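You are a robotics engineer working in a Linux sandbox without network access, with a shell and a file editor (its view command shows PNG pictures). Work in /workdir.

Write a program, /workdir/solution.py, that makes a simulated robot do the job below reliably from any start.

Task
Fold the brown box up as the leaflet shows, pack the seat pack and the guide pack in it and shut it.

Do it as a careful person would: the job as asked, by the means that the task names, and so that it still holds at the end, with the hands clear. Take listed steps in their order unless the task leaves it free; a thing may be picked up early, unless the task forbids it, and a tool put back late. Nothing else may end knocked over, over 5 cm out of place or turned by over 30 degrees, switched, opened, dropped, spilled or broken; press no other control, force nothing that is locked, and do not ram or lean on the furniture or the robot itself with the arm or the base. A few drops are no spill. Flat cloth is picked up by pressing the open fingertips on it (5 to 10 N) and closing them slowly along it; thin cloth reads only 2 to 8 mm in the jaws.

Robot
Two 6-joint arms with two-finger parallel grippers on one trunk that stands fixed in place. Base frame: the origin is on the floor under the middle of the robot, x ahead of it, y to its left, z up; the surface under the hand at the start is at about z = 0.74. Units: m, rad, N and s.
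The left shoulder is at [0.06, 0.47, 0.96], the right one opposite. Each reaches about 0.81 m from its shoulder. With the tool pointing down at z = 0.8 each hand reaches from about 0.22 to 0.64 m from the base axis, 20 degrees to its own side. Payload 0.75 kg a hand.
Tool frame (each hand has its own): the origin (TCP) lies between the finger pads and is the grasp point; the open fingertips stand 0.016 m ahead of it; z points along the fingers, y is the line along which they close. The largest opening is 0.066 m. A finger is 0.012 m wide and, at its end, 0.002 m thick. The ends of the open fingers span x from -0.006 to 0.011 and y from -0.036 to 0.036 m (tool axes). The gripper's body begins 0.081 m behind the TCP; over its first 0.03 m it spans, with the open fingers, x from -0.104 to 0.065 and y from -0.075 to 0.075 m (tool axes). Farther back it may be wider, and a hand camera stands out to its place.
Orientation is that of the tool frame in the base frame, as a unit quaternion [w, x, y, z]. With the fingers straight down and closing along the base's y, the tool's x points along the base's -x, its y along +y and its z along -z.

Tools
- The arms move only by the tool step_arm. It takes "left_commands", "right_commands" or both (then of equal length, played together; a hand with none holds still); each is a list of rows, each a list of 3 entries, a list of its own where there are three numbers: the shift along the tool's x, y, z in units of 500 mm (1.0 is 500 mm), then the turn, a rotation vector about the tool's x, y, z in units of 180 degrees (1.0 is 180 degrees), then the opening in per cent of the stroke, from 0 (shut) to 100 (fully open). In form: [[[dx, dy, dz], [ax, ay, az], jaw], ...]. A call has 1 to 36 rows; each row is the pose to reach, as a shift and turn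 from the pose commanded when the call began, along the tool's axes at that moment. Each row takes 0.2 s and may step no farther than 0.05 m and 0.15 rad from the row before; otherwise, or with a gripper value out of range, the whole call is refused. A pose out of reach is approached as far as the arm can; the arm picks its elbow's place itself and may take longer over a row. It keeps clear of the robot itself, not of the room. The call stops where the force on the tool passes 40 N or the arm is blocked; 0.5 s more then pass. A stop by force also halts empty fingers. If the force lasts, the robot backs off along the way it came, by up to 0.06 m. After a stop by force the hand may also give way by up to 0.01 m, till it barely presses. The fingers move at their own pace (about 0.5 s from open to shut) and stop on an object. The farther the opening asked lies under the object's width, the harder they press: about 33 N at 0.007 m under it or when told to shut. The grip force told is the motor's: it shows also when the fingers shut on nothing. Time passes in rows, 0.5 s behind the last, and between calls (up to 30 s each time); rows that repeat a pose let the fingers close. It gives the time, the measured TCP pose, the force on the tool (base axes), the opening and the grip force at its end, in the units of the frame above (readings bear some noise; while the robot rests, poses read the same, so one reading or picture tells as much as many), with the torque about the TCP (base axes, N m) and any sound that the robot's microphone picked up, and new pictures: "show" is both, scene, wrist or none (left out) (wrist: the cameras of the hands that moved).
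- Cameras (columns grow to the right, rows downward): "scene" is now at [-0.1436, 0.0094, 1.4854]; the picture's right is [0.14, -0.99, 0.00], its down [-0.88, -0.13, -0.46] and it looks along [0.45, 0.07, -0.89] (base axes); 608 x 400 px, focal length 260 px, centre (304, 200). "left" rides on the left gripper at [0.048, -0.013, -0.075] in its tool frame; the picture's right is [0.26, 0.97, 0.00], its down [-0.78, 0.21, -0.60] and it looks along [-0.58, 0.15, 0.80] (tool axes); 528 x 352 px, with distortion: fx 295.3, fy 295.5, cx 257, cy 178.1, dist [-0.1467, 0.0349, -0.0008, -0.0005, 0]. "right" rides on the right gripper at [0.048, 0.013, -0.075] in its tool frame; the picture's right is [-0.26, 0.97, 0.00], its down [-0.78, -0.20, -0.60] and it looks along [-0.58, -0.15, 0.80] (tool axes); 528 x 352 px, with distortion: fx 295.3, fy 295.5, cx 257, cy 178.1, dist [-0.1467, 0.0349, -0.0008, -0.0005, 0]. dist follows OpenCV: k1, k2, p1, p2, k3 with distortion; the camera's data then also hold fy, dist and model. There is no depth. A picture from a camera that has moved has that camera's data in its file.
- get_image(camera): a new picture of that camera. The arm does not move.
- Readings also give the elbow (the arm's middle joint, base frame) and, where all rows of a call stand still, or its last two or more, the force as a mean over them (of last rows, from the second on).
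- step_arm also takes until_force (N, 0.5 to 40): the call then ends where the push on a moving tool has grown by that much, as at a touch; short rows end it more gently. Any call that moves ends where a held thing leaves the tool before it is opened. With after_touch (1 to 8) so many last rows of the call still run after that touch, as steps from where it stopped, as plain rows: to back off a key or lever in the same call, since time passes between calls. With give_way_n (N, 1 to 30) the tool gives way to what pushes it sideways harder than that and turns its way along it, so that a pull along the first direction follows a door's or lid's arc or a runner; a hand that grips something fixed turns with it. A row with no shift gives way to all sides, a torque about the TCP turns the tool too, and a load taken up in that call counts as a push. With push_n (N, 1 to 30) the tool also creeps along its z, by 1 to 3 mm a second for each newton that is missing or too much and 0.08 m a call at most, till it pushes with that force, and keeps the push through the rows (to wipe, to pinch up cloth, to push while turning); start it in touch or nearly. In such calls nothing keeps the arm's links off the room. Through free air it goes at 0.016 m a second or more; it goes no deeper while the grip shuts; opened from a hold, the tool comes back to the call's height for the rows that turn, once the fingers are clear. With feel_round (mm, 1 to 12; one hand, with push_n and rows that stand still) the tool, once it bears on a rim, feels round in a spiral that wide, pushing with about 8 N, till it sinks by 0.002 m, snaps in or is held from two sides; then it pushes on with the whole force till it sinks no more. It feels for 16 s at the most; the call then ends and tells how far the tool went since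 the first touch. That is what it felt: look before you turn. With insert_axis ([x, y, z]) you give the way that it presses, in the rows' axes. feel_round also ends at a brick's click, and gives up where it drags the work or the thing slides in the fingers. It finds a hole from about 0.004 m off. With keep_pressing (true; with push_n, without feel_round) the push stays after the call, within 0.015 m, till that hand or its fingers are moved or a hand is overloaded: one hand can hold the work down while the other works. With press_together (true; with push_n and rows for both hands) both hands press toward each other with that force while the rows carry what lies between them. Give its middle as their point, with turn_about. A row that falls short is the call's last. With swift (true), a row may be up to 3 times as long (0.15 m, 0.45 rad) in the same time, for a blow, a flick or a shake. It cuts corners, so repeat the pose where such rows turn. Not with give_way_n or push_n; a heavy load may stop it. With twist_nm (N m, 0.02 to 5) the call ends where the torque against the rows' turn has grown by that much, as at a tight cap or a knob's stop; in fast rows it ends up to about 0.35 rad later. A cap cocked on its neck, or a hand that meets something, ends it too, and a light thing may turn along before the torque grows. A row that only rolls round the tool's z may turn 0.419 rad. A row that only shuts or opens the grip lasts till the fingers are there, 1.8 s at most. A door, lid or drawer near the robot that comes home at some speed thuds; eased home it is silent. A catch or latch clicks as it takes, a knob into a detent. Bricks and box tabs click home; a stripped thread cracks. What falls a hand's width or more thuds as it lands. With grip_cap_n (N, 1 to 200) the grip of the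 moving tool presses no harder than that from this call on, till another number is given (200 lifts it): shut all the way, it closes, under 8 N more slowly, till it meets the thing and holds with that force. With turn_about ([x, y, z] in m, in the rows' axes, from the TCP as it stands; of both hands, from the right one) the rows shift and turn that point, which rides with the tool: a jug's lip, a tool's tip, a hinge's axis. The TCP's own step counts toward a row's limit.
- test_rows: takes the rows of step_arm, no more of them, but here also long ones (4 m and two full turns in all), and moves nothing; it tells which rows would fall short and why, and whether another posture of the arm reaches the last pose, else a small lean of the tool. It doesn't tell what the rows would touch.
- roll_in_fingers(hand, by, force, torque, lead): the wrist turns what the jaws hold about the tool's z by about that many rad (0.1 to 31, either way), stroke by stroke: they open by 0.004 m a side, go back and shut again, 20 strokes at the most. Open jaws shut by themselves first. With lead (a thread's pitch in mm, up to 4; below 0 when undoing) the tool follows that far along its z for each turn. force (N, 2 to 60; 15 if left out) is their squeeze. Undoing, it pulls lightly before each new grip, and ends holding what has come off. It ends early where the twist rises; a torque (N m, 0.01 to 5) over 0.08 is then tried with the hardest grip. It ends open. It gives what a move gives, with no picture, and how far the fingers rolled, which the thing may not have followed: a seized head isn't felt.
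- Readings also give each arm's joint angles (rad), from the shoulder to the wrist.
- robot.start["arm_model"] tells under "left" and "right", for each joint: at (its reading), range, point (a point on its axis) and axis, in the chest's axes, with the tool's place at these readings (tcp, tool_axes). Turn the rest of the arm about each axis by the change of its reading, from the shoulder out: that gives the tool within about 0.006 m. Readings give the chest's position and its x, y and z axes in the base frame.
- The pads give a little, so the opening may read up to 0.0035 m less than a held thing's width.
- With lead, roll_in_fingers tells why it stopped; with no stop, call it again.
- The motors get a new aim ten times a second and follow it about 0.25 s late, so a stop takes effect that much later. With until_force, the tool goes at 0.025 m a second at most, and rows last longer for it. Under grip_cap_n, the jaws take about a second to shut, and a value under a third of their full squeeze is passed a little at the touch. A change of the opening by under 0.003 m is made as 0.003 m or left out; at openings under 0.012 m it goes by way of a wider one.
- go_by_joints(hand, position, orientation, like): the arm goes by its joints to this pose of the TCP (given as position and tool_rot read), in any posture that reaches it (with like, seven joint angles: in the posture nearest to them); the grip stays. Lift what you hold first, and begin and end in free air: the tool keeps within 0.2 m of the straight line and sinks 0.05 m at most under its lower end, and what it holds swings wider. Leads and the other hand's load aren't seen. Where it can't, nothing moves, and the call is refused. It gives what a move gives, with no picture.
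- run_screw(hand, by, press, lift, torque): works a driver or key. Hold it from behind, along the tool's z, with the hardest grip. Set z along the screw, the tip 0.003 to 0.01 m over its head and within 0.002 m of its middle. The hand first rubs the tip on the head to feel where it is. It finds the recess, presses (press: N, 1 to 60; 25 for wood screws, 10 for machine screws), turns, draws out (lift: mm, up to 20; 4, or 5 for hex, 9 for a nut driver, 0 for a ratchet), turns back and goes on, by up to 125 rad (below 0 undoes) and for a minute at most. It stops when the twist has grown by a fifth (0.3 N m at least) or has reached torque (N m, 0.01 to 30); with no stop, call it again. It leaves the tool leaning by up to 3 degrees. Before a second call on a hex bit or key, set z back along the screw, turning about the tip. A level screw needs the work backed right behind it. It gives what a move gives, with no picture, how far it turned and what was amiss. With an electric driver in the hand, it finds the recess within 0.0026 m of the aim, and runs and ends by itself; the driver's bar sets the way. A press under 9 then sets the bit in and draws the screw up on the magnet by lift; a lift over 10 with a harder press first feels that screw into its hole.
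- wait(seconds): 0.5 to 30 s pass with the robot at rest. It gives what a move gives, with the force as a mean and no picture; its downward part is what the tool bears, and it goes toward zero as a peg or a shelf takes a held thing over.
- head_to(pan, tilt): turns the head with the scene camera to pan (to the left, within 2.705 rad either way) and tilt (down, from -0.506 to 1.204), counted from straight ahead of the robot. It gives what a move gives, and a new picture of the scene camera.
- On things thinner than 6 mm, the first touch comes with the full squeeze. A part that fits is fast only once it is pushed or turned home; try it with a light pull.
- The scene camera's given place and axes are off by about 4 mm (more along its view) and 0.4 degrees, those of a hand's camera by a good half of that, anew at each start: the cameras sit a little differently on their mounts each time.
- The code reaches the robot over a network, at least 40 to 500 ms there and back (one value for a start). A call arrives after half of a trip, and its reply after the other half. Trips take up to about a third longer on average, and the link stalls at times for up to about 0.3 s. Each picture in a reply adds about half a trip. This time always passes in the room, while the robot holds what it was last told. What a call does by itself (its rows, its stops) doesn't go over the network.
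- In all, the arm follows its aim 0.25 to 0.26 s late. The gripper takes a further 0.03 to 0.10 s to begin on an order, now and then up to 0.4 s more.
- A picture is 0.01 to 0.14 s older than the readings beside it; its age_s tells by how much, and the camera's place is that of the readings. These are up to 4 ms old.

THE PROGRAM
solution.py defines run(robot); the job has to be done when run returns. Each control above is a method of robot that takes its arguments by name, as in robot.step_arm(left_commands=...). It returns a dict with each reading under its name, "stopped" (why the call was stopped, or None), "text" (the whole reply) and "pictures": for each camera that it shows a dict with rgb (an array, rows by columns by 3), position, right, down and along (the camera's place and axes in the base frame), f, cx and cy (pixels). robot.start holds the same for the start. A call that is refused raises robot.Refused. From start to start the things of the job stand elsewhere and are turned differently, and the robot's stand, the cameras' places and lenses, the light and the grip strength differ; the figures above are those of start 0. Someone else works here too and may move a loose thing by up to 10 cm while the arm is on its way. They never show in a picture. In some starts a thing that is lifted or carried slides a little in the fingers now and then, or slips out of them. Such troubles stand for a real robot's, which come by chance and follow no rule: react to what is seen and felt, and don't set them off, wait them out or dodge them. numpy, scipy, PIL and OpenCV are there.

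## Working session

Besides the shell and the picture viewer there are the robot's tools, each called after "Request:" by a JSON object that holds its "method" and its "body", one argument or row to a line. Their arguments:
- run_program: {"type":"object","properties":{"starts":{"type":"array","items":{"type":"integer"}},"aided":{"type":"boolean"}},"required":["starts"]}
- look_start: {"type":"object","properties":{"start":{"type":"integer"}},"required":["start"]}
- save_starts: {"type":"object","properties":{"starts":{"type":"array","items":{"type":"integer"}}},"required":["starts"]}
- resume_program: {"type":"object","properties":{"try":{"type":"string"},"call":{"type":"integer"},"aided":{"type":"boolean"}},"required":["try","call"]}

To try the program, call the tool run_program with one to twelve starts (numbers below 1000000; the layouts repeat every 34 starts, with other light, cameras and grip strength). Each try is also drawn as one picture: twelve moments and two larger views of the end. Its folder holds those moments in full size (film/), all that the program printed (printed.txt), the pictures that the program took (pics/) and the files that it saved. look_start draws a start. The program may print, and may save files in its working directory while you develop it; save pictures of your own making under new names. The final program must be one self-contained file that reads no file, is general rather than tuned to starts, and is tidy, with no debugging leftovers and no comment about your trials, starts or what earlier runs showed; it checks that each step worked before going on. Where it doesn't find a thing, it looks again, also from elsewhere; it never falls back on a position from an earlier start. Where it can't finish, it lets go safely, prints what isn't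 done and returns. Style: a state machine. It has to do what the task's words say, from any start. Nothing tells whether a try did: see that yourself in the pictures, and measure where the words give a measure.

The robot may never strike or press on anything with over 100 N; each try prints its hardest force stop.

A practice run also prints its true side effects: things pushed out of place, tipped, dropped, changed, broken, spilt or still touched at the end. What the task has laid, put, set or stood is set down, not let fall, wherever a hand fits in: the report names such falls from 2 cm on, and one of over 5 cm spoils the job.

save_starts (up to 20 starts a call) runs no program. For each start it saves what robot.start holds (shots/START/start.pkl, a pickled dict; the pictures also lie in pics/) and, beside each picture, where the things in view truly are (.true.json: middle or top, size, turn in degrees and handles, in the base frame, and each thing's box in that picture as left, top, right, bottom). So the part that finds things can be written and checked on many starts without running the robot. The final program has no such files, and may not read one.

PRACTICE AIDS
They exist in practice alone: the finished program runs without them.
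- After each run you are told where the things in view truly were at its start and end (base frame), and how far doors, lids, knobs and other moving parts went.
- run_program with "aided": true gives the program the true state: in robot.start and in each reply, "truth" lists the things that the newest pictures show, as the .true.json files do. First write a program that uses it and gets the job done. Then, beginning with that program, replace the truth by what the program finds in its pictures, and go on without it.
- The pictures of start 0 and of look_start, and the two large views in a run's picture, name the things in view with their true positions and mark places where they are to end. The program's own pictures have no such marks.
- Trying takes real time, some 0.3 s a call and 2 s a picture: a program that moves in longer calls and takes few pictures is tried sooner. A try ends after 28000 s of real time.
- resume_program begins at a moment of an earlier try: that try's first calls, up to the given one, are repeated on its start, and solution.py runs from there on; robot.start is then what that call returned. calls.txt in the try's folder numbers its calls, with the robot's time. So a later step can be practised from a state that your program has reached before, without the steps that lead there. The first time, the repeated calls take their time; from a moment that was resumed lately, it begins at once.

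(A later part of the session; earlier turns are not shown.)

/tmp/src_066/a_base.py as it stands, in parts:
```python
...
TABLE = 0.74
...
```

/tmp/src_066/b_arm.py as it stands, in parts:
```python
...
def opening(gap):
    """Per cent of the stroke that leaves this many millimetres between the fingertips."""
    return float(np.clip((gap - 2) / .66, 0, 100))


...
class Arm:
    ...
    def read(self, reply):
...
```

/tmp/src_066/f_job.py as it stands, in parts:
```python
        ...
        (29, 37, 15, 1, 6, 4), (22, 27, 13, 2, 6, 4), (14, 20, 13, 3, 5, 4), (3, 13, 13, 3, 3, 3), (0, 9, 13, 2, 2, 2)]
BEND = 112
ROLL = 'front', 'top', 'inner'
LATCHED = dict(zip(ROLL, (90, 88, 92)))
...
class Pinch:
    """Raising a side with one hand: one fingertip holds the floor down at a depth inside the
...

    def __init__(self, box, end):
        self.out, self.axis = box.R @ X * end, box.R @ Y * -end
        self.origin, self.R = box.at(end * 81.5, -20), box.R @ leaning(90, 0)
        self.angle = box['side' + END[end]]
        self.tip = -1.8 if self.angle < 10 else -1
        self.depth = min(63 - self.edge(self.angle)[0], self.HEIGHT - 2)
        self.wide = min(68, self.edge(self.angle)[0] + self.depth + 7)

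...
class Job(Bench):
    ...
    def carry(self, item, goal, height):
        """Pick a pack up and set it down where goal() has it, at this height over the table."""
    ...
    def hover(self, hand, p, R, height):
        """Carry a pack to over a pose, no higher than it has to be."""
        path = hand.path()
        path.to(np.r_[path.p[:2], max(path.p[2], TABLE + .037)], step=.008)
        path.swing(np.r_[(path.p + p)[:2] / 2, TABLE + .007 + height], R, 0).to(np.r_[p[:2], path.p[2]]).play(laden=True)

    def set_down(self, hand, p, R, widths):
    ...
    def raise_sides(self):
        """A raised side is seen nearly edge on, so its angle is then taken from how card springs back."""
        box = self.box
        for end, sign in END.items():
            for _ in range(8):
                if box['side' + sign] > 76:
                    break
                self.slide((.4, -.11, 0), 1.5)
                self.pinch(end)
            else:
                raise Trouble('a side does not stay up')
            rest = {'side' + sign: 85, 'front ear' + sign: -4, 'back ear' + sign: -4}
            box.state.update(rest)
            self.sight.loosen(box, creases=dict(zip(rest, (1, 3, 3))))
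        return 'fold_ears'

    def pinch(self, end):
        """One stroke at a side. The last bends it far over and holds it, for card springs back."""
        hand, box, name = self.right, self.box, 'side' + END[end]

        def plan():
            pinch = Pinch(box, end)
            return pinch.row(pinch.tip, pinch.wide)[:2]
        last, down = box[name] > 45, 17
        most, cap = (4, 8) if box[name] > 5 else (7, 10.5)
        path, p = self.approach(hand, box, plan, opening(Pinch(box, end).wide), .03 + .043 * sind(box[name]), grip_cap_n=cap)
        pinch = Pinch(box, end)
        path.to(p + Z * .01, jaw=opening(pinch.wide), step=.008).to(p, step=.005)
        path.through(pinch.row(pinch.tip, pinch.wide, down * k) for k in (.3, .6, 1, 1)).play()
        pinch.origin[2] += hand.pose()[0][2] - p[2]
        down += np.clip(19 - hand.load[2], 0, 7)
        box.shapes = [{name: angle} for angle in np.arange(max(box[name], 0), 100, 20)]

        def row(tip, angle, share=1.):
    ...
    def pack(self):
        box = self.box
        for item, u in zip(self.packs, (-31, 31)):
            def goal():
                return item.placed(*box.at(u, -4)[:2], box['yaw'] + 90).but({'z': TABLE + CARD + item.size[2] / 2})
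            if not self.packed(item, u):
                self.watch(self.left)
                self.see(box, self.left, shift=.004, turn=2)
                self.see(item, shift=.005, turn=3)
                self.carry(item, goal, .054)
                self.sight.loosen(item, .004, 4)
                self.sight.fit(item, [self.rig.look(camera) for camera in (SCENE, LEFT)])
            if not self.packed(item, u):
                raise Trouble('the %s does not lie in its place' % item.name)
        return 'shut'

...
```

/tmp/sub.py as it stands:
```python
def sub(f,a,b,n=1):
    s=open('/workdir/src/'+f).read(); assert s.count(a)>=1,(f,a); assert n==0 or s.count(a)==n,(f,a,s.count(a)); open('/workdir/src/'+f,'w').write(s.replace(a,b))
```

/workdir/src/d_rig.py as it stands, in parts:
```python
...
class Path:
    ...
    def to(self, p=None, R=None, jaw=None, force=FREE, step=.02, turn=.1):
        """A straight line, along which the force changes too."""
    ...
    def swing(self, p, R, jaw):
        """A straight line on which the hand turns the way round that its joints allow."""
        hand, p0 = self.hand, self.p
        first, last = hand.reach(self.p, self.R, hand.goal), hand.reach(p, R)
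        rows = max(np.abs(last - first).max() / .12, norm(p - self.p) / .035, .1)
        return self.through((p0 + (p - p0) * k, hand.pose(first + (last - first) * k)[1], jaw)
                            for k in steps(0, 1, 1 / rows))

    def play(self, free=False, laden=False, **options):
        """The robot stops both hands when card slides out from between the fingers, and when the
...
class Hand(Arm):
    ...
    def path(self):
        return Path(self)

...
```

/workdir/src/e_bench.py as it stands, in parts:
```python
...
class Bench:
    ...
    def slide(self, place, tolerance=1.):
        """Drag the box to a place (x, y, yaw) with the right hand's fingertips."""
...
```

```bash
cd /workdir; cat src/c_sight.py
```

```text
# ---------------------------------------------------------------- seeing

NEAR = 0.02                                                # nothing nearer to a camera is drawn
CELL = 0.004                                               # of the plan view of the table
PLAN = np.stack(np.broadcast_arrays(np.arange(0, .95, CELL)[:, None], np.arange(-.9, .7, CELL), TABLE), -1)
TEAL = np.array([.94, 1.04, 1.01])
WORKSPACE = cuboid((.28, .6), (-.6, .33), [TABLE])
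PLATE = cuboid((0, .187), (-.6, .6), (.775, .833))          # on which the arms stand


def sample(image, pixels):
    flat = np.asarray(pixels, np.float32).reshape(len(pixels), -1, 2)
    return cv2.remap(image, flat[..., 0], flat[..., 1], cv2.INTER_LINEAR).reshape(pixels.shape[:-1])


class View:
    """One picture, freed of its distortion, and the place of the camera that took it."""

    def __init__(self, camera, picture, arm=None, balance=None):
        self.camera, self.arm, self.f = camera, arm, picture['f']
        self.given = np.array(picture['position'], float), orthonormal([picture[k] for k in ('right', 'down', 'along')])
        self.origin, self.R = self.given
        rgb = np.asarray(picture['rgb'])
        rim = 24 if 'dist' in picture else 0
        self.shape = rgb.shape[0] + 2 * rim, rgb.shape[1] + 2 * rim
        self.centre = np.array([picture['cx'], picture['cy']]) + rim
        lens = np.array([[self.f, 0, picture['cx']], [0, picture.get('fy', self.f), picture['cy']], [0, 0, 1]])
        ideal = np.array([[self.f, 0, self.centre[0]], [0, self.f, self.centre[1]], [0, 0, 1]])
        maps = cv2.initUndistortRectifyMap(lens, np.array(picture.get('dist', [0] * 5), float), None, ideal,
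                                           self.shape[::-1], cv2.CV_32FC1)
        colour = cv2.remap(cv2.GaussianBlur(rgb.astype(np.float32), (0, 0), .6), *maps, cv2.INTER_LINEAR)
        self.light = colour.mean(2)
        self.inside = cv2.erode(cv2.remap(np.ones(rgb.shape[:2], np.uint8), *maps, cv2.INTER_NEAREST),
                                np.ones((5, 5)), borderValue=0) > 0
        self.dark = self.light < .45 * np.percentile(self.light[self.inside], 85)
        self.balance = self.table_balance(colour) if balance is None else balance
        colour = np.minimum(colour * self.balance, 265)
        tone = np.log((colour + 10) / (285 - colour))      # undoes the paling of bright colours
        self.warmth = (tone @ [1, -.6, -.4]).astype(np.float32)
        self.green = (tone @ [-.5, 1, -.5]).astype(np.float32)
        if arm:
            self.q = arm.q

    def table_balance(self, colour):
        """The gains of red, green and blue that give the table its usual colour in this camera."""
        seen = colour[self.inside & ~self.dark & self.mask([WORKSPACE])]
        if len(seen) < 1000:
            return np.ones(3)
        green = seen[:, 1] / seen.sum(1)
        table = np.median(seen[green >= np.percentile(green, 60)], axis=0)
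        return table.mean() / table * TEAL

    def place(self, mount, offset=None):
        """Put the camera where errors of its mount and of the arm's joints take it."""
        origin, R = self.given
        if self.arm:
            p0, R0 = self.arm.chain.forward(self.q)[:2]
            p1, R1, self.joint_points, self.joint_axes = self.arm.chain.forward(self.q + offset)
            origin, R = p1 + R1 @ R0.T @ (origin - p0), R1 @ R0.T @ R
        self.origin, self.R = origin + R @ mount[:3], R @ turned(mount[3:])

    def project(self, points):
        seen = (points - self.origin) @ self.R
        return self.f * seen[..., :2] / np.maximum(seen[..., 2:], 1e-3) + self.centre

    def hull(self, solid):
        """The corners of a convex solid that make its outline in the picture, in order."""
        depth = (solid - self.origin) @ self.R[:, 2] - NEAR
        ahead = depth > 0
        if not ahead.any():
            return solid[:0]
        if not ahead.all():
            share = (depth[ahead, None] / (depth[ahead, None] - depth[~ahead]))[..., None]
            solid = np.r_[solid[ahead], (solid[ahead, None] * (1 - share) + solid[~ahead] * share).reshape(-1, 3)]
        return solid[cv2.convexHull(self.project(solid).astype(np.float32), returnPoints=False).ravel()]

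    def fill(self, hulls):
        mask = np.zeros(self.shape, np.uint8)
        for hull in hulls:
            if len(hull):
                cv2.fillConvexPoly(mask, np.round(self.project(hull) * 4).astype(np.int32), 1, shift=2)
        return mask

    def mask(self, solids, grow=0):
        mask = self.fill([self.hull(solid) for solid in solids])
        return cv2.dilate(mask, np.ones((2 * grow + 1,) * 2)) > 0

    def classify(self, thing, hidden, anywhere):
        """Score each pixel from 1, coloured like the thing, to -1; 0 is for what tells nothing."""
        known, solids = self.inside & ~hidden, thing.solids().values()
        tone = thing.tint[0] * self.warmth + thing.tint[1] * self.green
        self.known = known
        if anywhere:
            inner = outer = tone[known & ~self.dark & self.mask([WORKSPACE])]
        else:
            within, around = self.mask(solids), self.mask(solids, 40 if self.arm else 12)
            inner, outer = (tone[known & ~self.dark & part] for part in (within, around & ~within))
        if len(outer) < 100:
            self.score = np.zeros(self.shape, np.float32)
            return
        low = np.percentile(outer, 30 if len(thing.panels) > 1 else 55)
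        low = np.median(outer[np.abs(outer - low) < .2])
        inner = inner[inner > low + .3]
        high = np.median(inner) if len(inner) > 20 else low + .7
        score = np.clip((tone - low) / np.clip((high - low) / 2, .22, .55) - 1, -1, 1)
        shade = cv2.morphologyEx((self.dark & (score < 0)).astype(np.uint8), cv2.MORPH_OPEN, np.ones((5, 5)))
        self.score = (score * (known & (cv2.dilate(shade, np.ones((5, 5))) == 0))).astype(np.float32)

    def plans(self):
        """Plan views of the table with the scores for the thing, and with those for bare table."""
        greens = self.green[self.known & self.mask([WORKSPACE])]
        level = np.percentile(greens, 70) if len(greens) else 0
        bare = (np.clip(1 + (self.green - level) / .08, -1, 1) * self.known).astype(np.float32)
        ahead = (PLAN - self.origin) @ self.R[:, 2] > NEAR
        return [sample(image, self.project(PLAN)) * ahead for image in (self.score, bare)]

    def match(self, thing, plans):
        """Where the thing, turned as it is, best matches the plan views, and how well."""
        shadows = [(self.origin + (solid - self.origin) * ((TABLE - self.origin[2]) / (solid[:, 2:] - self.origin[2]))
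                    - thing.middle)[:, 1::-1] / CELL for solid in thing.solids().values()]
        first = np.floor(np.vstack(shadows).min(0)) - 6
        shape = np.zeros((np.vstack(shadows).max(0) - first + 7).astype(int)[::-1], np.uint8)
        for shadow in shadows:
            cv2.fillConvexPoly(shape, cv2.convexHull(np.round((shadow - first) * 4).astype(np.int32)), 1, shift=2)
        shape = shape.astype(np.float32)
        ring = (cv2.dilate(shape, np.ones((9, 9))) - shape) / 2
        merits = [cv2.matchTemplate(plan, template, cv2.TM_CCORR) for plan, template in zip(plans, (shape - ring, ring))]
        _, merit, _, best = cv2.minMaxLoc(sum(merits))
        x, y = PLAN[0, 0, :2] + (best - first)[::-1] * CELL
        return merit, thing.placed(x, y, thing['yaw']).state

    def outline(self, thing):
        """Points along the thing's outline: their panel, place, pixel and outward normal."""
        hulls = {name: self.hull(solid) for name, solid in thing.solids().items()}
        self.covered = self.fill(hulls.values())
        start, end = np.vstack(list(hulls.values())), np.vstack([np.roll(h, -1, 0) for h in hulls.values()])
        owner = np.repeat(np.arange(len(hulls)), [len(h) for h in hulls.values()])
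        count = (np.linalg.norm(end - start, axis=1) / .005).astype(int)
        edge = np.repeat(np.arange(len(count)), count)
        share = (np.arange(len(edge)) - np.repeat(np.cumsum(count) - count, count) + .5) / count[edge]
        points = start[edge] + (end - start)[edge] * share[:, None]
        pixels, along = self.project(points), (self.project(end) - self.project(start))[edge]
        normals = along[:, ::-1] * [1, -1] / np.maximum(np.linalg.norm(along, axis=1), 1e-6)[:, None]
        keep = (pixels > 3).all(1) & (pixels < np.array(self.shape[::-1]) - 4).all(1)
        beside = np.round(pixels[keep] + 2.2 * normals[keep]).astype(int)
        keep[keep] = self.covered[beside[:, 1], beside[:, 0]] == 0
        return owner[edge][keep], points[keep], pixels[keep], normals[keep]

    def edges(self, pixels, normals, radius):
        """How far out along each normal the thing's colour ends, and how clearly."""
        pitch = max(radius / 8, .5)
        reach, side = int(round(radius / pitch)), max(3, int(round(2 / pitch)))
        line = np.arange(-reach - side + .5, reach + side) * pitch
        image = self.score if pitch < 1.5 else cv2.blur(self.score, (int(pitch) | 1,) * 2)
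        profile = sample(image, pixels[:, None] + line[:, None] * normals[:, None])
        sums = np.c_[np.zeros(len(pixels)), np.cumsum(profile, 1)]
        means = (sums[:, side:] - sums[:, :-side]) / side
        inner, outer = means[:, :-side], means[:, side:]
        shifts = np.arange(-reach, reach + 1) * pitch
        step = (inner - outer) / 2 * ((inner > .15) & (outer < -.1))
        best = np.argmax(step * (1 - .3 * (shifts / radius) ** 2), 1)
        rows = np.arange(len(best))
        window = best[:, None] + np.arange(2 * side)
        top, bottom = profile[rows, best][:, None], profile[rows, best + 2 * side - 1][:, None]
        share = np.clip((profile[rows[:, None], window] - bottom) / np.maximum(top - bottom, .3), 0, 1)
        known = np.abs(profile[:, reach:reach + 2 * side]).min(1) > 0
        return shifts[best] + (share.sum(1) - side) * pitch, step[rows, best], known


class Sight:
    """A Kalman filter over the things, the joints' offsets and the cameras' mounts.

    It fits the things' outlines to pictures. Each camera also has small errors that hold only
    for the posture of its last look."""

    OFFSETS = np.radians([.8, .8, .8, 2.5, 1.5, 3.])
    POSTURE = {SCENE: np.repeat([.0007, .0007], 3), **dict.fromkeys(HANDS, np.radians([.1, .1, .15, .4, .3, .4]))}

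    def __init__(self, arms, things):
        self.arms, self.things = arms, things
        spread = {('mount', SCENE): np.repeat([.005, .008], 3), ('posture', SCENE): self.POSTURE[SCENE]}
        for hand in HANDS:
            spread['mount', hand] = np.repeat([.0025, .004], 3)
            spread['offsets', hand], spread['posture', hand] = self.OFFSETS, self.POSTURE[hand]
        for thing in things:
            spread[thing.name] = np.r_[.01, .01, .0005, 5., np.full(len(thing.keys) - 4, .1)]
        ends = np.cumsum([len(values) for values in spread.values()])
        self.index = {key: np.arange(end - len(values), end) for (key, values), end in zip(spread.items(), ends)}
        self.P = np.diag(np.concatenate(list(spread.values())) ** 2)
        self.x = np.zeros(len(self.P))
        self.known = set()

    def forget(self, index, spread):
        self.P[index, :] = self.P[:, index] = 0
        self.P[index, index] = np.square(spread)

    def loosen(self, thing, shift=0., turn=0., creases=()):
        """The thing may have moved, taken any of its shapes, and bent these creases within their spreads."""
        index, spreads = self.index[thing.name], dict(creases)
        self.P[index[[0, 1, 3]], index[[0, 1, 3]]] += np.square([shift, shift, turn])
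        for name in set().union(*thing.shapes):
            spreads[name] = 3 + np.ptp([thing.but(shape)[name] for shape in thing.shapes + [{}]]) / 2
        for name, spread in spreads.items():
            self.forget(index[thing.keys.index(name)], spread)

    def remount(self, camera):
        self.P[self.index['mount', camera], self.index['mount', camera]] += np.repeat([.002, .004], 3) ** 2

    def touch(self, arm, miss):
        """The fingertips rest on a known surface, but are taken to be this much higher."""
        slope = np.zeros(len(self.x))
        for kind in ('offsets', 'posture'):
            slope[self.index[kind, arm.name]] = arm.chain.jacobian(arm.q + arm.offset, TIP)[2]
        gain = self.P @ slope / (slope @ self.P @ slope + .0006 ** 2)
        self.x, self.P = self.x - gain * miss, self.P - np.outer(gain, slope @ self.P)
        arm.offset = self.joint_offsets(self.x, arm.name)

    def joint_offsets(self, x, hand):
        return x[self.index['offsets', hand]] + x[self.index['posture', hand]]

    def arrange(self, x, thing, views):
        for view in views:
            mount = x[self.index['mount', view.camera]]
            if view.arm:
                view.place(mount, self.joint_offsets(x, view.camera))
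            else:
                view.place(mount + x[self.index['posture', SCENE]])
        return thing.but(dict(zip(thing.keys, x[self.index[thing.name]])))

    def slopes(self, thing, view, owner, points, pixels, normals):
        """How far each outline point moves along its normal, in pixels, with each unknown."""
        depth = (points - view.origin) @ view.R[:, 2]
        push = np.c_[normals * view.f, -((pixels - view.centre) * normals).sum(1)] / depth[:, None] @ view.R.T
        moment = np.cross(points, push)

        def about(pivot, axis):
            return moment @ axis - push @ np.cross(axis, pivot)
        J, index = np.zeros((len(points), len(self.x))), self.index[thing.name]
        J[:, index[:3]], J[:, index[3]] = push, np.radians(about(thing.middle, Z))
        for i, crease in zip(index[4:], thing.keys[4:]):
            (R, origin), piece = thing.frame(crease), thing.panels[crease]
            carried = np.array([thing.carries(crease, name) for name in thing.panels])[owner]
            J[:, i] = np.radians(about(origin + R @ piece['pivot'], R @ piece['axis'])) * carried
        J[:, self.index['mount', view.camera]] = -np.c_[push @ view.R, (moment - np.cross(view.origin, push)) @ view.R]
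        if view.arm:
            joints = -np.column_stack([about(*joint) for joint in zip(view.joint_points, view.joint_axes)])
            J[:, self.index['offsets', view.camera]] = J[:, self.index['posture', view.camera]] = joints
        else:
            J[:, self.index['posture', SCENE]] = J[:, self.index['mount', SCENE]]
        return J, view.f / depth * 1e-3

    def descend(self, thing, views, prior, x):
        """Fit the outline from one first guess, from wide searches to narrow ones."""
        information, P = np.linalg.inv(self.P), self.P
        for widest in (40, 28, 20, 14, 10, 7, 5, 4, 3, 3):
            now, H, g, fits = self.arrange(x, thing, views), information.copy(), information @ (prior - x), []
            for view in views:
                owner, points, pixels, normals = view.outline(now)
                if len(points) < 4:
                    continue
                J, scale = self.slopes(now, view, owner, points, pixels, normals)
                radius = np.clip(2.5 * np.sqrt(np.percentile(((J @ self.P) * J).sum(1), 80)), 3, widest)
                miss, clear, known = view.edges(pixels, normals, radius)
                noise = np.hypot(.3 + radius / 15, .5 * scale)
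                weight = np.clip(2 * clear - .3, 0, 1) / (1 + (miss / (.25 * radius + noise)) ** 2) ** 2 / (3 * noise ** 2)
                H += (J.T * weight) @ J
                g += J.T @ (weight * miss)
                fits += list(((clear > .3) & (np.abs(miss) < 1 + 1.5 * scale))[known])
            P = np.linalg.inv(H)
            x = x + P @ g
        now, cover = self.arrange(x, thing, views), 0.
        for view in views:
            view.outline(now)
            cover += (view.score * view.covered).sum() * (norm(now.middle - view.origin) / view.f * 1e3) ** 2
        surprise = (x - prior) @ information @ (x - prior)
        return dict(x=x, P=P, merit=cover + 15 * (2 * sum(fits) - len(fits)) - 10 * surprise, surprise=surprise,
                    support=np.mean(fits) if len(fits) > 12 else 0., count=len(fits))

    def prepare(self, thing, views, anywhere=False):
        """Mask what may hide the thing or be taken for it, and score the pixels."""
        self.x[self.index[thing.name]] = [thing[key] for key in thing.keys]
        self.arrange(self.x, thing, views)
        others = [solid for other in self.known if other is not thing for solid in other.solids().values()
                  if solid[:, 2].max() > thing['z'] or (solid.min(0) > thing.middle).any()
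                  or (solid.max(0) < thing.middle)[:2].any() or anywhere]
        for view in views:
            robot = [solid for arm in self.arms.values()
                     for solid in (arm.solids()[:6] if arm is view.arm else arm.solids() + arm.links())]
            hidden = view.mask(robot + [PLATE], 4 if view.arm else 2) | view.mask(others, 3 if view.arm else 1)
            view.classify(thing, hidden, anywhere)

    def search(self, thing, view, guesses):
        """These guesses, each moved to where it matches the view best; the best come first."""
        self.prepare(thing, [view], True)
        plans = view.plans()
        matches = [view.match(thing.but(guess), plans) for guess in guesses]
        return [state for _, state in sorted(matches, key=lambda match: -match[0])]

    def locate(self, thing, view):
        """Find a thing that may lie anywhere and be turned any way. Tells whether it was found."""
        several, state, index = len(thing.panels) > 1, thing.state, self.index[thing.name]
        yaws = range(-180, 180, 8) if several else range(-90, 90, 30)
        guesses = self.search(thing, view, [{**shape, 'yaw': yaw} for yaw in yaws for shape in thing.shapes])
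        thing.state = guesses[0]
        self.forget(index[[0, 1, 3]], [.015, .015, 8 if several else 60])
        self.loosen(thing)
        if not self.fit(thing, [view], guesses[:3] if several else [{'yaw': guess['yaw']} for guess in guesses]):
            thing.state = state
            return False
        self.known.add(thing)
        return True

    def clearance(self, view, thing):
        """How far each cell of the plan view lies from anything but the bare table and this thing."""
        self.prepare(thing, [view], True)
        view.known &= ~view.mask(thing.solids().values(), 3)
        blocked = cv2.blur(view.plans()[1], (9, 9)) < -.1
        return cv2.distanceTransform((~blocked).astype(np.uint8), cv2.DIST_L2, 5) * CELL

    def fit(self, thing, views, guesses=({},), least=.55):
        """Update all from these views. Tells whether the thing's outline was found in them."""
        for view in views:
            self.x[self.index['posture', view.camera]] = 0
            self.forget(self.index['posture', view.camera], self.POSTURE[view.camera])
        self.prepare(thing, views)
        trials = []
        for guess in guesses:
            x = self.x.copy()
            x[self.index[thing.name]] = [thing.but(guess)[key] for key in thing.keys]
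            trials.append(self.descend(thing, views, self.x, x))
        self.last = best = max(trials, key=lambda trial: trial['merit'])
        if best['support'] < least:
            return False
        self.x, self.P = best['x'], (best['P'] + best['P'].T) / 2
        thing.state, thing.shapes = self.arrange(self.x, thing, views).state, [{}]
        for hand, arm in self.arms.items():
            arm.offset = self.joint_offsets(self.x, hand)
        return True
```

```bash
cd /workdir; cat dev/wrap.py dev/build.py dev/sum.sh dev/rl.py dev/sub.py; ls runs | tail -20
```

```text
# ================================================================ development wrapper
import pickle, sys, traceback, os, time
np.set_printoptions(suppress=True, linewidth=200, precision=2)
NAMES={'front':'front wall','top':'wall top','inner':'inner wall','back':'back wall','lid':'lid','flap':'lid flap','side+':'left side','side-':'right side','front ear+':'left front ear','front ear-':'right front ear','back ear+':'left back ear','back ear-':'right back ear','wing+':'left lid wing','wing-':'right lid wing'}
def short(k): return k.replace('front ear','fe').replace('back ear','be')
def true_box(truth,box):
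    T={t['name'].replace('brown box ',''):t for t in truth}
    if 'brown box' not in T: return box.but({k:T[n]['now'] for k,n in NAMES.items() if n in T})
    b=T['brown box']; out=box.placed(b['centre'][0],b['centre'][1],b['yaw']-180).but({k:T[n]['now'] for k,n in NAMES.items() if n in T}).but({'z':.7415,'tilt':b['tilt']})
    A=[];B=[]
    for k,n in NAMES.items():
        if n in T and k in('front','back','side+','side-'): A.append(box.panels[k]['pivot']); B.append(T[n]['pivot'])
    if len(A)>=3:
        A=np.array(A+[[0,0,0]]);B=np.array(B+[b['centre']]); R=Rotation.align_vectors(B-B.mean(0),A-A.mean(0))[0].as_matrix(); t=B.mean(0)-R@A.mean(0)
        y=np.degrees(np.arctan2(R[1,0],R[0,0])); out=out.placed(t[0],t[1],out['yaw']+np.clip(wrap(y-out['yaw'],180),-.5,.5))
    return out.but({'yaw':wrap(out['yaw'],180)})
class Log:
    def __init__(s,robot):
        s.robot=robot; s.start=robot.start; s.Refused=robot.Refused; s.f=open('log.pkl','wb'); s.n=0; s.t=0; s.notes=[]; s.tb=Thing('box',blank_panels(),0); s.T={}; s.said={}; s.note('start',{},robot.start)
    def note(s,name,k,r):
        s.t=r.get('time_s',s.t); s.tb=true_box(r.get('truth',[]),s.tb); s.T.update({t['name']:t for t in r.get('truth',[])})
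        s.notes+=[l for l in r.get('text','').split('\n') if re.search('heard',l)]+(['STOP '+r['stopped'][:60]] if r.get('stopped') else [])
        if 'left_position' in r: s.last=r
        q=dict(r); q['pictures']={c:{**p,'rgb':cv2.imencode('.png',np.asarray(p['rgb']))[1]} for c,p in r.get('pictures',{}).items()}
        pickle.dump((name,k,q,s.n),s.f); s.f.flush()
    def __getattr__(s,name):
        fn=getattr(s.robot,name)
        def call(**k):
            r=fn(**k); s.n+=1; s.note(name,k,r); return r
        return call
def fmt(v,d=0): return '['+' '.join('%.*f'%(d,x) for x in v)+']'
def tip_force(a):
    mid,half=a.slack(a.q); e=a.q-a.chain.inverse(*a.command,a.q)[0]-mid; w=1/(half*STIFFNESS)
    return np.linalg.lstsq(a.chain.jacobian(a.q+a.offset,TIP)[:3].T*w[:,None],-e*STIFFNESS*w,rcond=None)[0]
ARM=('offset','low','high','jaw','command','goal','drag','force')
OWN=('rig','left','right','hands','box','packs','sight')
def snapshot(j):
    return dict(arms={a.name:{k:getattr(a,k) for k in ARM} for a in j.hands},things=[t.state for t in j.sight.things],shapes=[t.shapes for t in j.sight.things],clicks=j.rig.clicks,balances=j.rig.balances,x=j.sight.x,P=j.sight.P,known=[t.name for t in j.sight.known],own={k:v for k,v in vars(j).items() if k not in OWN and not callable(v) and not isinstance(v,Thing)})
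def restore(j,s):
    for a in j.hands: vars(a).update(s['arms'][a.name])
    for t,st in zip(j.sight.things,s['things']): t.state=dict(st)
    for t,st in zip(j.sight.things,s.get('shapes',[])): t.shapes=st
    j.rig.clicks=s.get('clicks',0); j.rig.balances=dict(s.get('balances',{}))
    if 'shapes' not in s:
        a,b=[j.sight.index[t.name] for t in j.packs]; j.packs[0].state,j.packs[1].state=j.packs[1].state,j.packs[0].state
    j.sight.x,j.sight.P=s['x'].copy(),s['P'].copy(); j.sight.known={t for t in j.sight.things if t.name in s["known"]}; vars(j).update(s['own'])
class Enough(Exception): pass
def run(robot):
    if not globals().get('LOUD'): sys.stdout.flush(); sys.stdout=open('out.txt','w',buffering=1)
    L=Log(robot); j=Job(L); first='look'; keep=open('states.pkl','wb'); fits=open('fits.pkl','wb'); marks=open('marks.pkl','wb'); t0=time.time()
    if RESUME: L.n,first,s=pickle.loads(RESUME); restore(j,s)
    def who():
        f=sys._getframe(2); out=[]
        while f and len(out)<2:
            n=f.f_code.co_name
            if n not in('_run_module_as_main',"_run_code","run_path","play","see",'travel','track','wrapped','run','send','fit','locate') and n[0]!='<': out.append(n)
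            f=f.f_back
        return '.'.join(out[::-1])
    def changes():
        b=L.tb; t=' '.join('%s %.0f'%(short(k),b[k]) for k in NAMES if abs(b[k]-L.said.get(k,0))>(.9 if k=='top' else 1.5)); L.said.update({k:b[k] for k in NAMES if abs(b[k]-L.said.get(k,0))>(.9 if k=='top' else 1.5)})
        pose=np.array([b['x']*1e3,b['y']*1e3,b['yaw']])
        if (np.abs(pose-L.said.get('pose',0))>[1.5,1.5,1]).any(): t='box%s '%fmt(pose)+t; L.said['pose']=pose
        if b.state.get('tilt',0)>1: t+=' tilt %d'%b['tilt']
        t+=' '+' '.join(L.notes); L.notes.clear(); return t
    play=Path.play
    def played(path,*a,**k):
        try: play(path,*a,**k)
        finally:
            pickle.dump((L.n,snapshot(j)),marks); marks.flush()
            h=path.hand; b=j.box; print('  m',L.n,who(),h.name[0]+fmt(b.local(h.pose()[0]),1),'e'+fmt((h.pose()[0]-path.p)@b.R*1e3),'F'+fmt(tip_force(h)@b.R),'w%.1f'%h.width,changes())
    Path.play=played
    fit=Sight.fit
    def fitted(S,thing,views,guesses=({},),*a,**k):
        pickle.dump((L.n,thing.name,[v.camera for v in views],list(guesses),snapshot(j),L.tb.state),fits); fits.flush(); was=thing.but({})
        ok=fit(S,thing,views,guesses,*a,**k); t=''
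        if thing is j.box: b=L.tb; t=' '.join('%s %.0f/%.0f'%(short(k),thing[k],b[k]) for k in NAMES if abs(thing[k]-b[k])>3); half=180
        else: T=L.T.get(thing.name,{'centre':[0,0,0],'yaw':0}); b=thing.placed(*T['centre'][:2],T['yaw']); half=90
        print(' v',L.n,who(),thing.name[:5],''.join(v.camera[0] for v in views),'ok' if ok else 'FAIL','%.2f/%d s%.0f'%(S.last['support'],S.last['count'],S.last['surprise']),'moved'+fmt([*((thing.middle-was.middle)[:2]*1e3),thing['yaw']-was['yaw']]),
              'err'+fmt([*((thing.middle-b.middle)[:2]*1e3),wrap(thing['yaw']-b['yaw'],half)],1) if L.T else fmt([*(thing.middle[:2]*1e3),thing['yaw']])+' '.join('%s %.0f'%(short(k),thing[k]) for k in thing.keys[4:] if abs(thing[k]-was[k])>3),t if L.T else '','|',changes())
        pickle.dump((L.n,snapshot(j)),marks); marks.flush()
        return ok
    Sight.fit=fitted
    for name in STATES:
        def wrapped(name=name,f=getattr(j,name)):
            pickle.dump((L.n,name,snapshot(j)),keep); keep.flush(); print('##',L.n,name,'t %.0f real %.0f'%(L.t,time.time()-t0),changes())
            if name==UNTIL: raise Enough()
            return f()
        setattr(j,name,wrapped)
    try: j.run(first)
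    except Enough: pass
    except Exception: print(traceback.format_exc())
    print('## end',L.n,'t %.0f real %.0f'%(L.t,time.time()-t0),changes(),*[fmt(np.degrees(a.offset),1) for a in j.hands])
"""build.py final | [until=STATE] [from=RUNDIR:CALL] [state=NAME] [extra=FILE] [NAME=value (upper case: a global)]"""
import sys,glob,pickle,re,py_compile
src=''.join(open(f).read() for f in sorted(glob.glob('/workdir/src/*.py'))); o=dict(a.split('=',1) for a in sys.argv[1:] if '=' in a)
def load(f):
    out=[]; f=open(f,'rb')
    while True:
        try: out.append(pickle.load(f))
        except EOFError: return out
if 'final' not in sys.argv:
    res=None
    if 'from' in o:
        run,call=o['from'].split(':'); d,=glob.glob('/workdir/runs/%s'%run) or glob.glob('/workdir/runs/%s_*'%run); call=int(call)
        S=[s for s in load(d+'/states.pkl') if s[0]==call and s[1]==o.get('state',s[1])]
        if S: res=pickle.dumps(S[-1])
        elif not glob.glob(d+'/marks.pkl'): res=pickle.dumps((call,o['state'],[s for s in load(d+'/fits.pkl') if s[0]==call][-1][4]))
        else: res=pickle.dumps((call,o['state'],[s for s in load(d+'/marks.pkl') if s[0]==call][-1][1]))
    job=src[src.index('class Job'):]; states=['look']+sorted(set(re.findall(r"return '(\w+)'",job))-{'done','look'})+['calibrate','recover']
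    if 'extra' in o: src+=open(o['extra']).read()
    src+=open('/workdir/dev/wrap.py').read()+'STATES=%r\nUNTIL=%r\nRESUME=%r\n'%(states,o.get('until'),res)+''.join('%s=%s\n'%kv for kv in o.items() if kv[0].isupper())
open('/workdir/solution.py','w').write(src); py_compile.compile('/workdir/solution.py',doraise=True); print('built')
#!/bin/bash
# sum.sh [n]: states and troubles of the last run
cd /workdir; r=$(ls -d runs/*/ | tail -1 | cut -c6-8); r=${1:-$r}
for d in runs/${r}_*; do echo "== $d $(grep '^##' $d/out.txt | awk '{printf "%s:%s ",$3,$2}')$(grep '^## end' $d/out.txt | cut -d' ' -f4-7)"; grep -E "FAIL|^[a-z_]+:|Error|Trouble|Lost" $d/out.txt | cut -c1-190 | head -${N:-8}; done
import sys,glob,pickle,numpy as np
ns={}; exec(''.join(open(f).read() for f in sorted(glob.glob('/workdir/src/*.py'))),ns); globals().update(ns)
np.set_printoptions(suppress=True,linewidth=200,precision=2)
def load(f):
    out=[]; f=open(f,'rb')
    while True:
        try: out.append(pickle.load(f))
        except EOFError: return out
def rundir(r): return glob.glob('/workdir/runs/%s*'%r)[0]
class Run:
    def __init__(s,r):
        s.d=rundir(r); s.log={l[3]:l for l in load(s.d+'/log.pkl')}; s.fits=load(s.d+'/fits.pkl'); s.start=list(s.log.values())[0][2]
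    def snap(s,n): return [f for f in s.fits if f[0]<n][-1][4]
    def arm(s,n,h):
        a=Arm(s.start,h); vars(a).update(s.snap(n)['arms'][h]); a.read(s.log[n][2]); return a
    def box(s,n): return Thing('brown box',blank_panels(),(1,0)).but(s.snap(n)['things'][0])
def sub(f,a,b,n=1):
    s=open('/workdir/src/'+f).read(); assert s.count(a)>=1,(f,a); assert n==0 or s.count(a)==n,(f,a,s.count(a)); open('/workdir/src/'+f,'w').write(s.replace(a,b))
061_start12
061_start20
061_start6
062_start0
063_start0
063_start10
063_start12
063_start17
063_start20
063_start6
064_start17
065_start17
066_start1
066_start2
066_start20
066_start23
066_start3
066_start4
066_start5
066_start6
```

```bash
cd /workdir; for s in 1 2 4 5; do echo "== $s"; awk '/^## .* raise_sides/,/^## .* fold_ears/' runs/066_start$s/out.txt | grep -E "pinch|^[a-z_]+:" | cut -c1-150 | grep -v "^ v .*approach" | head -70 | awk '{ $1=""; print }' | sed 's/raise_sides.//' | head -$([ $s = 1 ] && echo 60 || echo 0); done; awk '/^## .* pack/,/^## .* shut/' runs/066_start3/out.txt | cut -c1-170 | head -50
```

```text
== 1
 85 pinch.approach r[95.7 -22.0 25.6] e[-1 -2 -4] F[1 1 -8] w65.9
 88 pinch r[95.0 -22.7 -1.4] e[-0 -3 -1] F[1 1 -13] w65.9
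 89 pinch r[91.8 -22.0 -1.4] e[-1 -2 -0] F[-4 1 -17] w63.0 box[401 -112 -4]
 90 pinch r[87.6 -21.8 6.0] e[-4 -2 -1] F[-3 2 -1] w61.4 box[398 -111 -5] side+ 21
 91 pinch r[80.5 -22.0 16.4] e[-4 -2 -1] F[-3 2 -4] w55.4 side+ 54
 92 pinch r[89.1 -20.1 98.6] e[0 -0 -2] F[-2 -2 4] w65.6 side+ 23
 94 pinch brown sr ok 0.98/312 s0 moved[-4 2 -1] err[-2.2 -0.9 -0.6] |
 95 pinch.approach r[93.7 -22.1 43.8] e[0 -2 -3] F[1 1 -8] w65.6
 98 pinch r[91.7 -21.7 -1.1] e[-1 -2 -1] F[1 -0 -12] w65.9
 99 pinch r[89.7 -21.3 -0.7] e[0 -1 0] F[-3 -0 -15] w62.1
 100 pinch r[86.6 -21.4 6.5] e[-0 -1 -0] F[-1 2 -1] w57.9 side+ 46
 101 pinch r[75.8 -21.3 12.6] e[-2 -1 -2] F[-2 0 0] w41.3 side+ 92
 102 pinch r[70.0 -22.3 7.0] e[1 -2 -1] F[-4 -1 -5] w21.1 side+ 116
 103 pinch r[86.8 -21.0 99.8] e[0 -1 -1] F[-3 -2 7] w65.6 box[395 -110 -5] side+ 59
 105 pinch brown sr ok 0.98/313 s1 moved[-4 1 -0] err[-2.3 -0.6 -0.4] |
 106 pinch.approach r[76.1 -20.3 67.0] e[-1 -0 -1] F[1 2 -11] w65.6
 109 pinch r[74.4 -19.7 -0.9] e[-1 0 -1] F[2 0 -17] w65.9
 110 pinch r[71.1 -19.6 -0.7] e[-0 0 0] F[2 0 -19] w58.2 side+ 62
 111 pinch r[61.3 -19.7 4.7] e[0 0 -0] F[-0 -1 -3] w39.7 side+ 110
 112 pinch r[54.1 -20.5 9.9] e[-1 -0 -1] F[-2 -0 -1] w31.0 side+ 132
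 113 pinch r[53.0 -20.6 8.5] e[1 -1 0] F[-4 -1 -9] w24.3 side+ 141 fe+ -12 be+ -12
 115 pinch r[69.3 -20.6 99.9] e[0 -1 -1] F[-3 -2 6] w65.9 box[392 -111 -5] side+ 86
 117 pinch brown sr ok 0.97/326 s8 moved[-3 -1 -0] err[-2.2 -0.7 -0.2] |
 118 pinch.approach r[-97.1 -20.4 30.5] e[-1 -0 1] F[1 2 -10] w65.9
 121 pinch r[-96.6 -21.1 -1.1] e[-1 -1 -1] F[-2 -2 -12] w65.9
 122 pinch r[-93.4 -22.5 -1.8] e[-0 -3 -1] F[3 -2 -20] w58.9
 123 pinch r[-85.0 -23.4 4.8] e[7 -3 -3] F[0 -3 2] w47.4
 124 pinch r[-78.8 -23.8 11.4] e[5 -4 -6] F[5 -1 -1] w38.4 box[392 -113 -4]
 125 pinch r[-89.4 -20.3 100.7] e[-0 -0 -0] F[1 1 -2] w65.9 box[396 -112 -4]
 127 pinch brown sr ok 0.95/277 s0 moved[4 -0 0] err[-2.1 -0.6 -0.4] fe+ -7/-10 be+ -4/-10 |
 128 pinch.approach r[-96.4 -20.5 30.4] e[0 -0 1] F[1 2 -10] w65.9
 131 pinch r[-97.0 -21.3 -1.2] e[-2 -1 -1] F[-2 -2 -10] w65.9
 132 pinch r[-94.5 -21.9 -1.4] e[-1 -2 -0] F[4 -1 -19] w58.6 box[394 -112 -4]
 133 pinch r[-84.6 -23.5 4.4] e[7 -4 -3] F[0 -2 0] w46.7 box[398 -113 -4]
 134 pinch r[-79.8 -23.8 12.2] e[4 -4 -5] F[5 -1 3] w41.6
 135 pinch r[-89.7 -18.8 100.8] e[-1 1 -0] F[2 1 -5] w65.9
 137 pinch brown sr ok 0.97/273 s0 moved[4 -1 1] err[-2.1 -0.9 -0.3] fe+ -7/-10 be+ -4/-10 |
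 138 pinch.approach r[-95.9 -19.2 31.2] e[0 1 1] F[1 2 -12] w65.9
 141 pinch r[-96.0 -21.0 -1.5] e[-1 -1 -1] F[-2 -1 -14] w65.9
 142 pinch r[-93.3 -21.7 -1.3] e[-0 -2 0] F[4 -1 -17] w59.5
 143 pinch r[-83.3 -23.7 4.3] e[8 -4 -3] F[-0 -2 4] w44.5 box[401 -114 -3]
 144 pinch r[-78.3 -24.2 11.4] e[6 -4 -6] F[4 -1 2] w38.1
 145 pinch r[-89.1 -18.7 100.5] e[-0 1 -0] F[2 -0 -3] w65.9 box[404 -113 -3]
 147 pinch brown sr ok 0.96/274 s0 moved[4 -0 1] err[-2.2 -0.5 -0.3] be+ -4/-10 |
 148 pinch.approach r[-96.9 -19.7 29.9] e[-0 0 0] F[0 1 -10] w65.9
 151 pinch r[-95.4 -20.5 -1.5] e[0 -1 -1] F[-3 -2 -12] w65.9
 152 pinch r[-93.4 -21.4 -1.7] e[-0 -1 -0] F[3 -1 -21] w60.2
 153 pinch r[-84.1 -23.0 4.2] e[8 -3 -3] F[0 -2 3] w45.1
 154 pinch r[-79.4 -23.7 11.6] e[5 -4 -6] F[4 -3 4] w40.0 box[403 -115 -2]
 155 pinch r[-88.9 -19.0 100.0] e[0 1 -1] F[3 2 -8] w65.9 box[406 -114 -2]
 157 pinch brown sr ok 0.95/275 s0 moved[2 -1 1] err[-2.0 -0.9 -0.4] be+ -4/-10 |
 158 pinch.approach r[-96.9 -20.6 28.5] e[-0 -1 -1] F[1 1 -7] w65.9
 161 pinch r[-96.9 -21.3 -1.6] e[-1 -1 -2] F[-3 -2 -13] w65.9
 162 pinch r[-94.2 -21.6 -1.5] e[-1 -2 0] F[4 -1 -20] w59.2
 163 pinch r[-83.8 -23.8 4.2] e[8 -4 -3] F[-0 -2 2] w43.5 box[407 -116 -2]
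 164 pinch r[-79.9 -23.4 12.4] e[4 -3 -5] F[5 -1 1] w41.6
 165 pinch r[-89.8 -18.8 99.4] e[-1 1 -1] F[2 0 -4] w65.9 box[410 -115 -2]
 167 pinch brown sr ok 0.98/268 s0 moved[4 -1 0] err[-1.9 -0.8 -0.5] be+ -4/-10 |
 168 pinch.approach r[-96.2 -18.2 30.3] e[0 2 1] F[2 2 -15] w65.9
 171 pinch r[-95.8 -20.5 -1.4] e[-0 -1 -1] F[-3 -2 -13] w65.9
== 2
== 4
== 5
## 470 pack t 1259 real 1785  
  m 471 pack.watch l[-30.0 321.0 200.3] e[-1 1 2] F[-1 1 7] w65.5  
 v 473 pack brown sl ok 0.90/497 s8 moved[0 -1 -1] err[-0.7 -2.5 -0.4] top 88/85 side+ 84/89 side- 85/89 fe+ 86/90 fe- 85/90 |  
 v 474 pack seat  s ok 1.00/54 s0 moved[0 -1 -0] err[2.7 -4.2 -0.3]  |  
  m 475 grip.approach l[-19.7 229.4 69.0] e[1 -2 4] F[3 -2 -17] w57.8  
 v 477 grip.approach seat  sl ok 0.99/80 s1 moved[-1 0 0] err[2.0 -4.1 0.0]  |  
  m 478 carry.grip l[-21.2 229.5 5.8] e[0 -2 1] F[0 1 -8] w41.6  
  m 479 carry.hover l[-31.8 -3.3 58.9] e[-1 1 -0] F[0 -0 -0] w41.6  
 v 481 pack.carry brown sl ok 0.92/289 s1 moved[1 0 -0] err[-0.2 -2.4 -0.6] top 88/85 side+ 84/89 side- 85/89 fe+ 86/90 fe- 85/90 |  
  m 482 carry.set_down l[-31.6 -3.7 8.8] e[-1 0 1] F[0 -0 -7] w41.6  
  m 483 carry.set_down l[-31.9 -3.7 83.9] e[-1 0 1] F[-2 3 13] w48.6  
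 v 485 pack seat  sl ok 0.93/58 s1 moved[2 1 -1] err[3.4 -3.3 -0.7]  |  
  m 486 pack.watch l[-34.8 320.1 196.8] e[0 0 -1] F[-4 2 3] w65.7  
 v 488 pack brown sl ok 0.89/494 s5 moved[0 -0 0] err[-0.3 -2.5 -0.3] top 88/85 side+ 84/89 side- 85/89 fe+ 86/90 fe- 85/90 |  
 v 489 pack guide s ok 0.96/49 s0 moved[-1 -2 -1] err[0.4 -4.0 -0.9]  |  
  m 490 grip.approach l[113.7 234.5 66.2] e[1 -0 2] F[2 -1 -5] w61.6  
 v 492 grip.approach guide sl ok 1.00/83 s1 moved[0 1 1] err[0.7 -3.4 -0.3]  |  
  m 493 carry.grip l[114.4 221.8 6.1] e[1 -1 1] F[1 -1 -9] w45.8  
  m 494 carry.hover l[59.9 80.2 58.8] e[29 84 -0] F[0 -0 -1] w22.1  STOP stopped in row 10 (left hand): the held thing left the tool;
pack: stopped in row 10 (left hand): the held thing left the tool; the commanded pose is now the measured one
## 494 recover t 1307 real 1836  
  m 495 let_go.release l[59.4 90.9 107.8] e[-1 0 0] F[-1 3 7] w33.1  
  m 496 let_go.lift l[59.6 91.6 178.7] e[0 1 0] F[-3 4 8] w33.1  
  m 497 survey.watch l[-33.3 319.9 200.4] e[1 0 2] F[-1 1 -3] w66.0  
  m 498 survey.watch r[-32.3 -322.4 198.0] e[-1 -2 -0] F[-3 -1 9] w66.0  
 v 501 recover.survey brown slr ok 0.84/737 s23 moved[0 -2 0] err[0.2 -4.8 0.0] top 88/85 side+ 84/89 side- 85/89 fe+ 86/90 fe- 85/90 |  
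## 501 look t 1317 real 1850  
 v 504 look.find guide s ok 0.98/50 s1 moved[1 1 -61] err[-0.4 -4.4 -1.0]  |  
## 504 pack t 1322 real 1854  
  m 505 pack.watch l[-32.7 319.9 197.3] e[0 -0 -1] F[0 -0 3] w66.0  
 v 507 pack brown sl ok 0.89/495 s3 moved[0 2 -0] err[0.4 -2.5 -0.1] top 88/85 side+ 84/89 side- 85/89 fe+ 86/90 fe- 85/90 |  
 v 508 pack guide s ok 0.96/50 s0 moved[0 0 -1] err[-0.3 -4.4 -1.6]  |  
  m 509 grip.approach l[73.6 139.5 62.0] e[-2 1 -2] F[3 -3 -6] w62.0  
 v 511 grip.approach guide sl ok 0.99/77 s1 moved[1 0 1] err[0.3 -4.2 -0.8]  |  
  m 512 carry.grip l[76.3 126.1 2.9] e[0 -1 -2] F[1 -2 -4] w45.8  
  m 513 carry.hover l[28.7 -0.9 52.3] e[-2 3 -7] F[-0 -0 -2] w45.8 box[369 8 -5] back 27 
 v 515 pack.carry brown sl FAIL 0.46/357 s56 moved[0 0 0] err[4.4 18.1 4.7] top 88/84 side+ 84/89 side- 85/89 fe+ 86/90 fe- 85/90 |  
  m 516 carry.hover l[74.2 127.5 54.3] e[-2 1 -5] F[0 1 8] w45.8  
  m 517 carry.set_down l[74.9 127.6 2.8] e[-1 1 -2] F[1 -0 -5] w45.8  
  m 518 carry.set_down l[74.4 128.0 77.0] e[-1 1 -3] F[-1 1 6] w52.6  
pack: the brown box is not where it was
## 518 recover t 1350 real 1891  
  m 519 let_go.release l[73.5 136.2 126.0] e[-2 -1 -3] F[-0 2 9] w52.6  
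  m 520 let_go.lift l[72.8 136.4 175.8] e[-1 0 -2] F[-2 2 5] w52.6  
  m 521 survey.watch l[-34.3 319.2 197.6] e[-0 -1 -1] F[-1 1 -1] w65.7  
  m 522 survey.watch r[-32.5 -320.6 198.5] e[-0 -1 0] F[1 1 2] w66.0  
 v 525 recover.survey brown slr ok 0.84/683 s28 moved[-4 -24 -5] err[-0.0 -5.4 -0.2] top 88/84 side+ 84/89 side- 85/89 fe+ 86/90 fe- 85/90 |  
## 525 look t 1360 real 1904  
 v 528 look.find guide s ok 0.96/48 s0 moved[2 1 29] err[0.5 -4.7 -1.5]  |  
## 528 pack t 1365 real 1909  
```

```bash
cd /workdir; cat > /tmp/e.py <<'EOF'
exec(open('/workdir/dev/sub.py').read())
f='f_job.py'
sub(f,'''        path = hand.path()
        path.to(np.r_[path.p[:2], max(path.p[2], TABLE + .037)], step=.008)
        path.swing(np.r_[(path.p + p)[:2] / 2, TABLE + .007 + height], R, 0).to(np.r_[p[:2], path.p[2]]).play(laden=True)
''','''        path, z = hand.path(), TABLE + .007 + height
        path.to(np.r_[path.p[:2], z], step=.008)
        path.swing(np.r_[(path.p + p)[:2] / 2, z], R, 0).to(np.r_[p[:2], z]).play(laden=True)
''')
sub(f,"self.carry(item, goal, .054)","self.carry(item, goal, .062)")
sub(f,"def __init__(self, box, end):","def __init__(self, box, end, dip):")
sub(f,"self.tip = -1.8 if self.angle < 10 else -1","self.tip = -dip if self.angle < 10 else -1")
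sub(f,'''            for _ in range(8):
                if box['side' + sign] > 76:
                    break
                self.slide((.4, -.11, 0), 1.5)
                self.pinch(end)
''','''            for dip, squeeze in PINCHES * 3:
                if box['side' + sign] > 76:
                    break
                self.slide((.4, -.11, 0), 1.5)
                self.pinch(end, dip, squeeze)
''')
sub(f,"def pinch(self, end):","def pinch(self, end, dip, squeeze):")
sub(f,"pinch = Pinch(box, end)\n","pinch = Pinch(box, end, dip)\n",2)
sub(f,"opening(Pinch(box, end).wide)","opening(Pinch(box, end, dip).wide)")
sub(f,"else (7, 10.5)","else (7, squeeze)")
sub(f,"BEND = 112\n","# Tries at a flat side: how far the hand dips toward the side's edge, and its squeeze.\nPINCHES = [(2.3, 10.5), (3.3, 12), (2.3, 13), (1.3, 12)]\nBEND = 112\n")
EOF
python3 /tmp/e.py; python3 dev/dry2.py 0 2>&1 | tail -5; python3 dev/build.py
```

```text
0 fold_ears 156s l room 0.33 q5 0.54 far 0.502; r room 0.17 q5 0.49 far 0.589; {'r.big/l.rail': (8, 92)}
0 latch_front 40s l room 0.44 q5 0.79 far 0.480; r room 0.21 q5 0.54 far 0.576; {'r.f/l.rail': (10, 139)}
built
```

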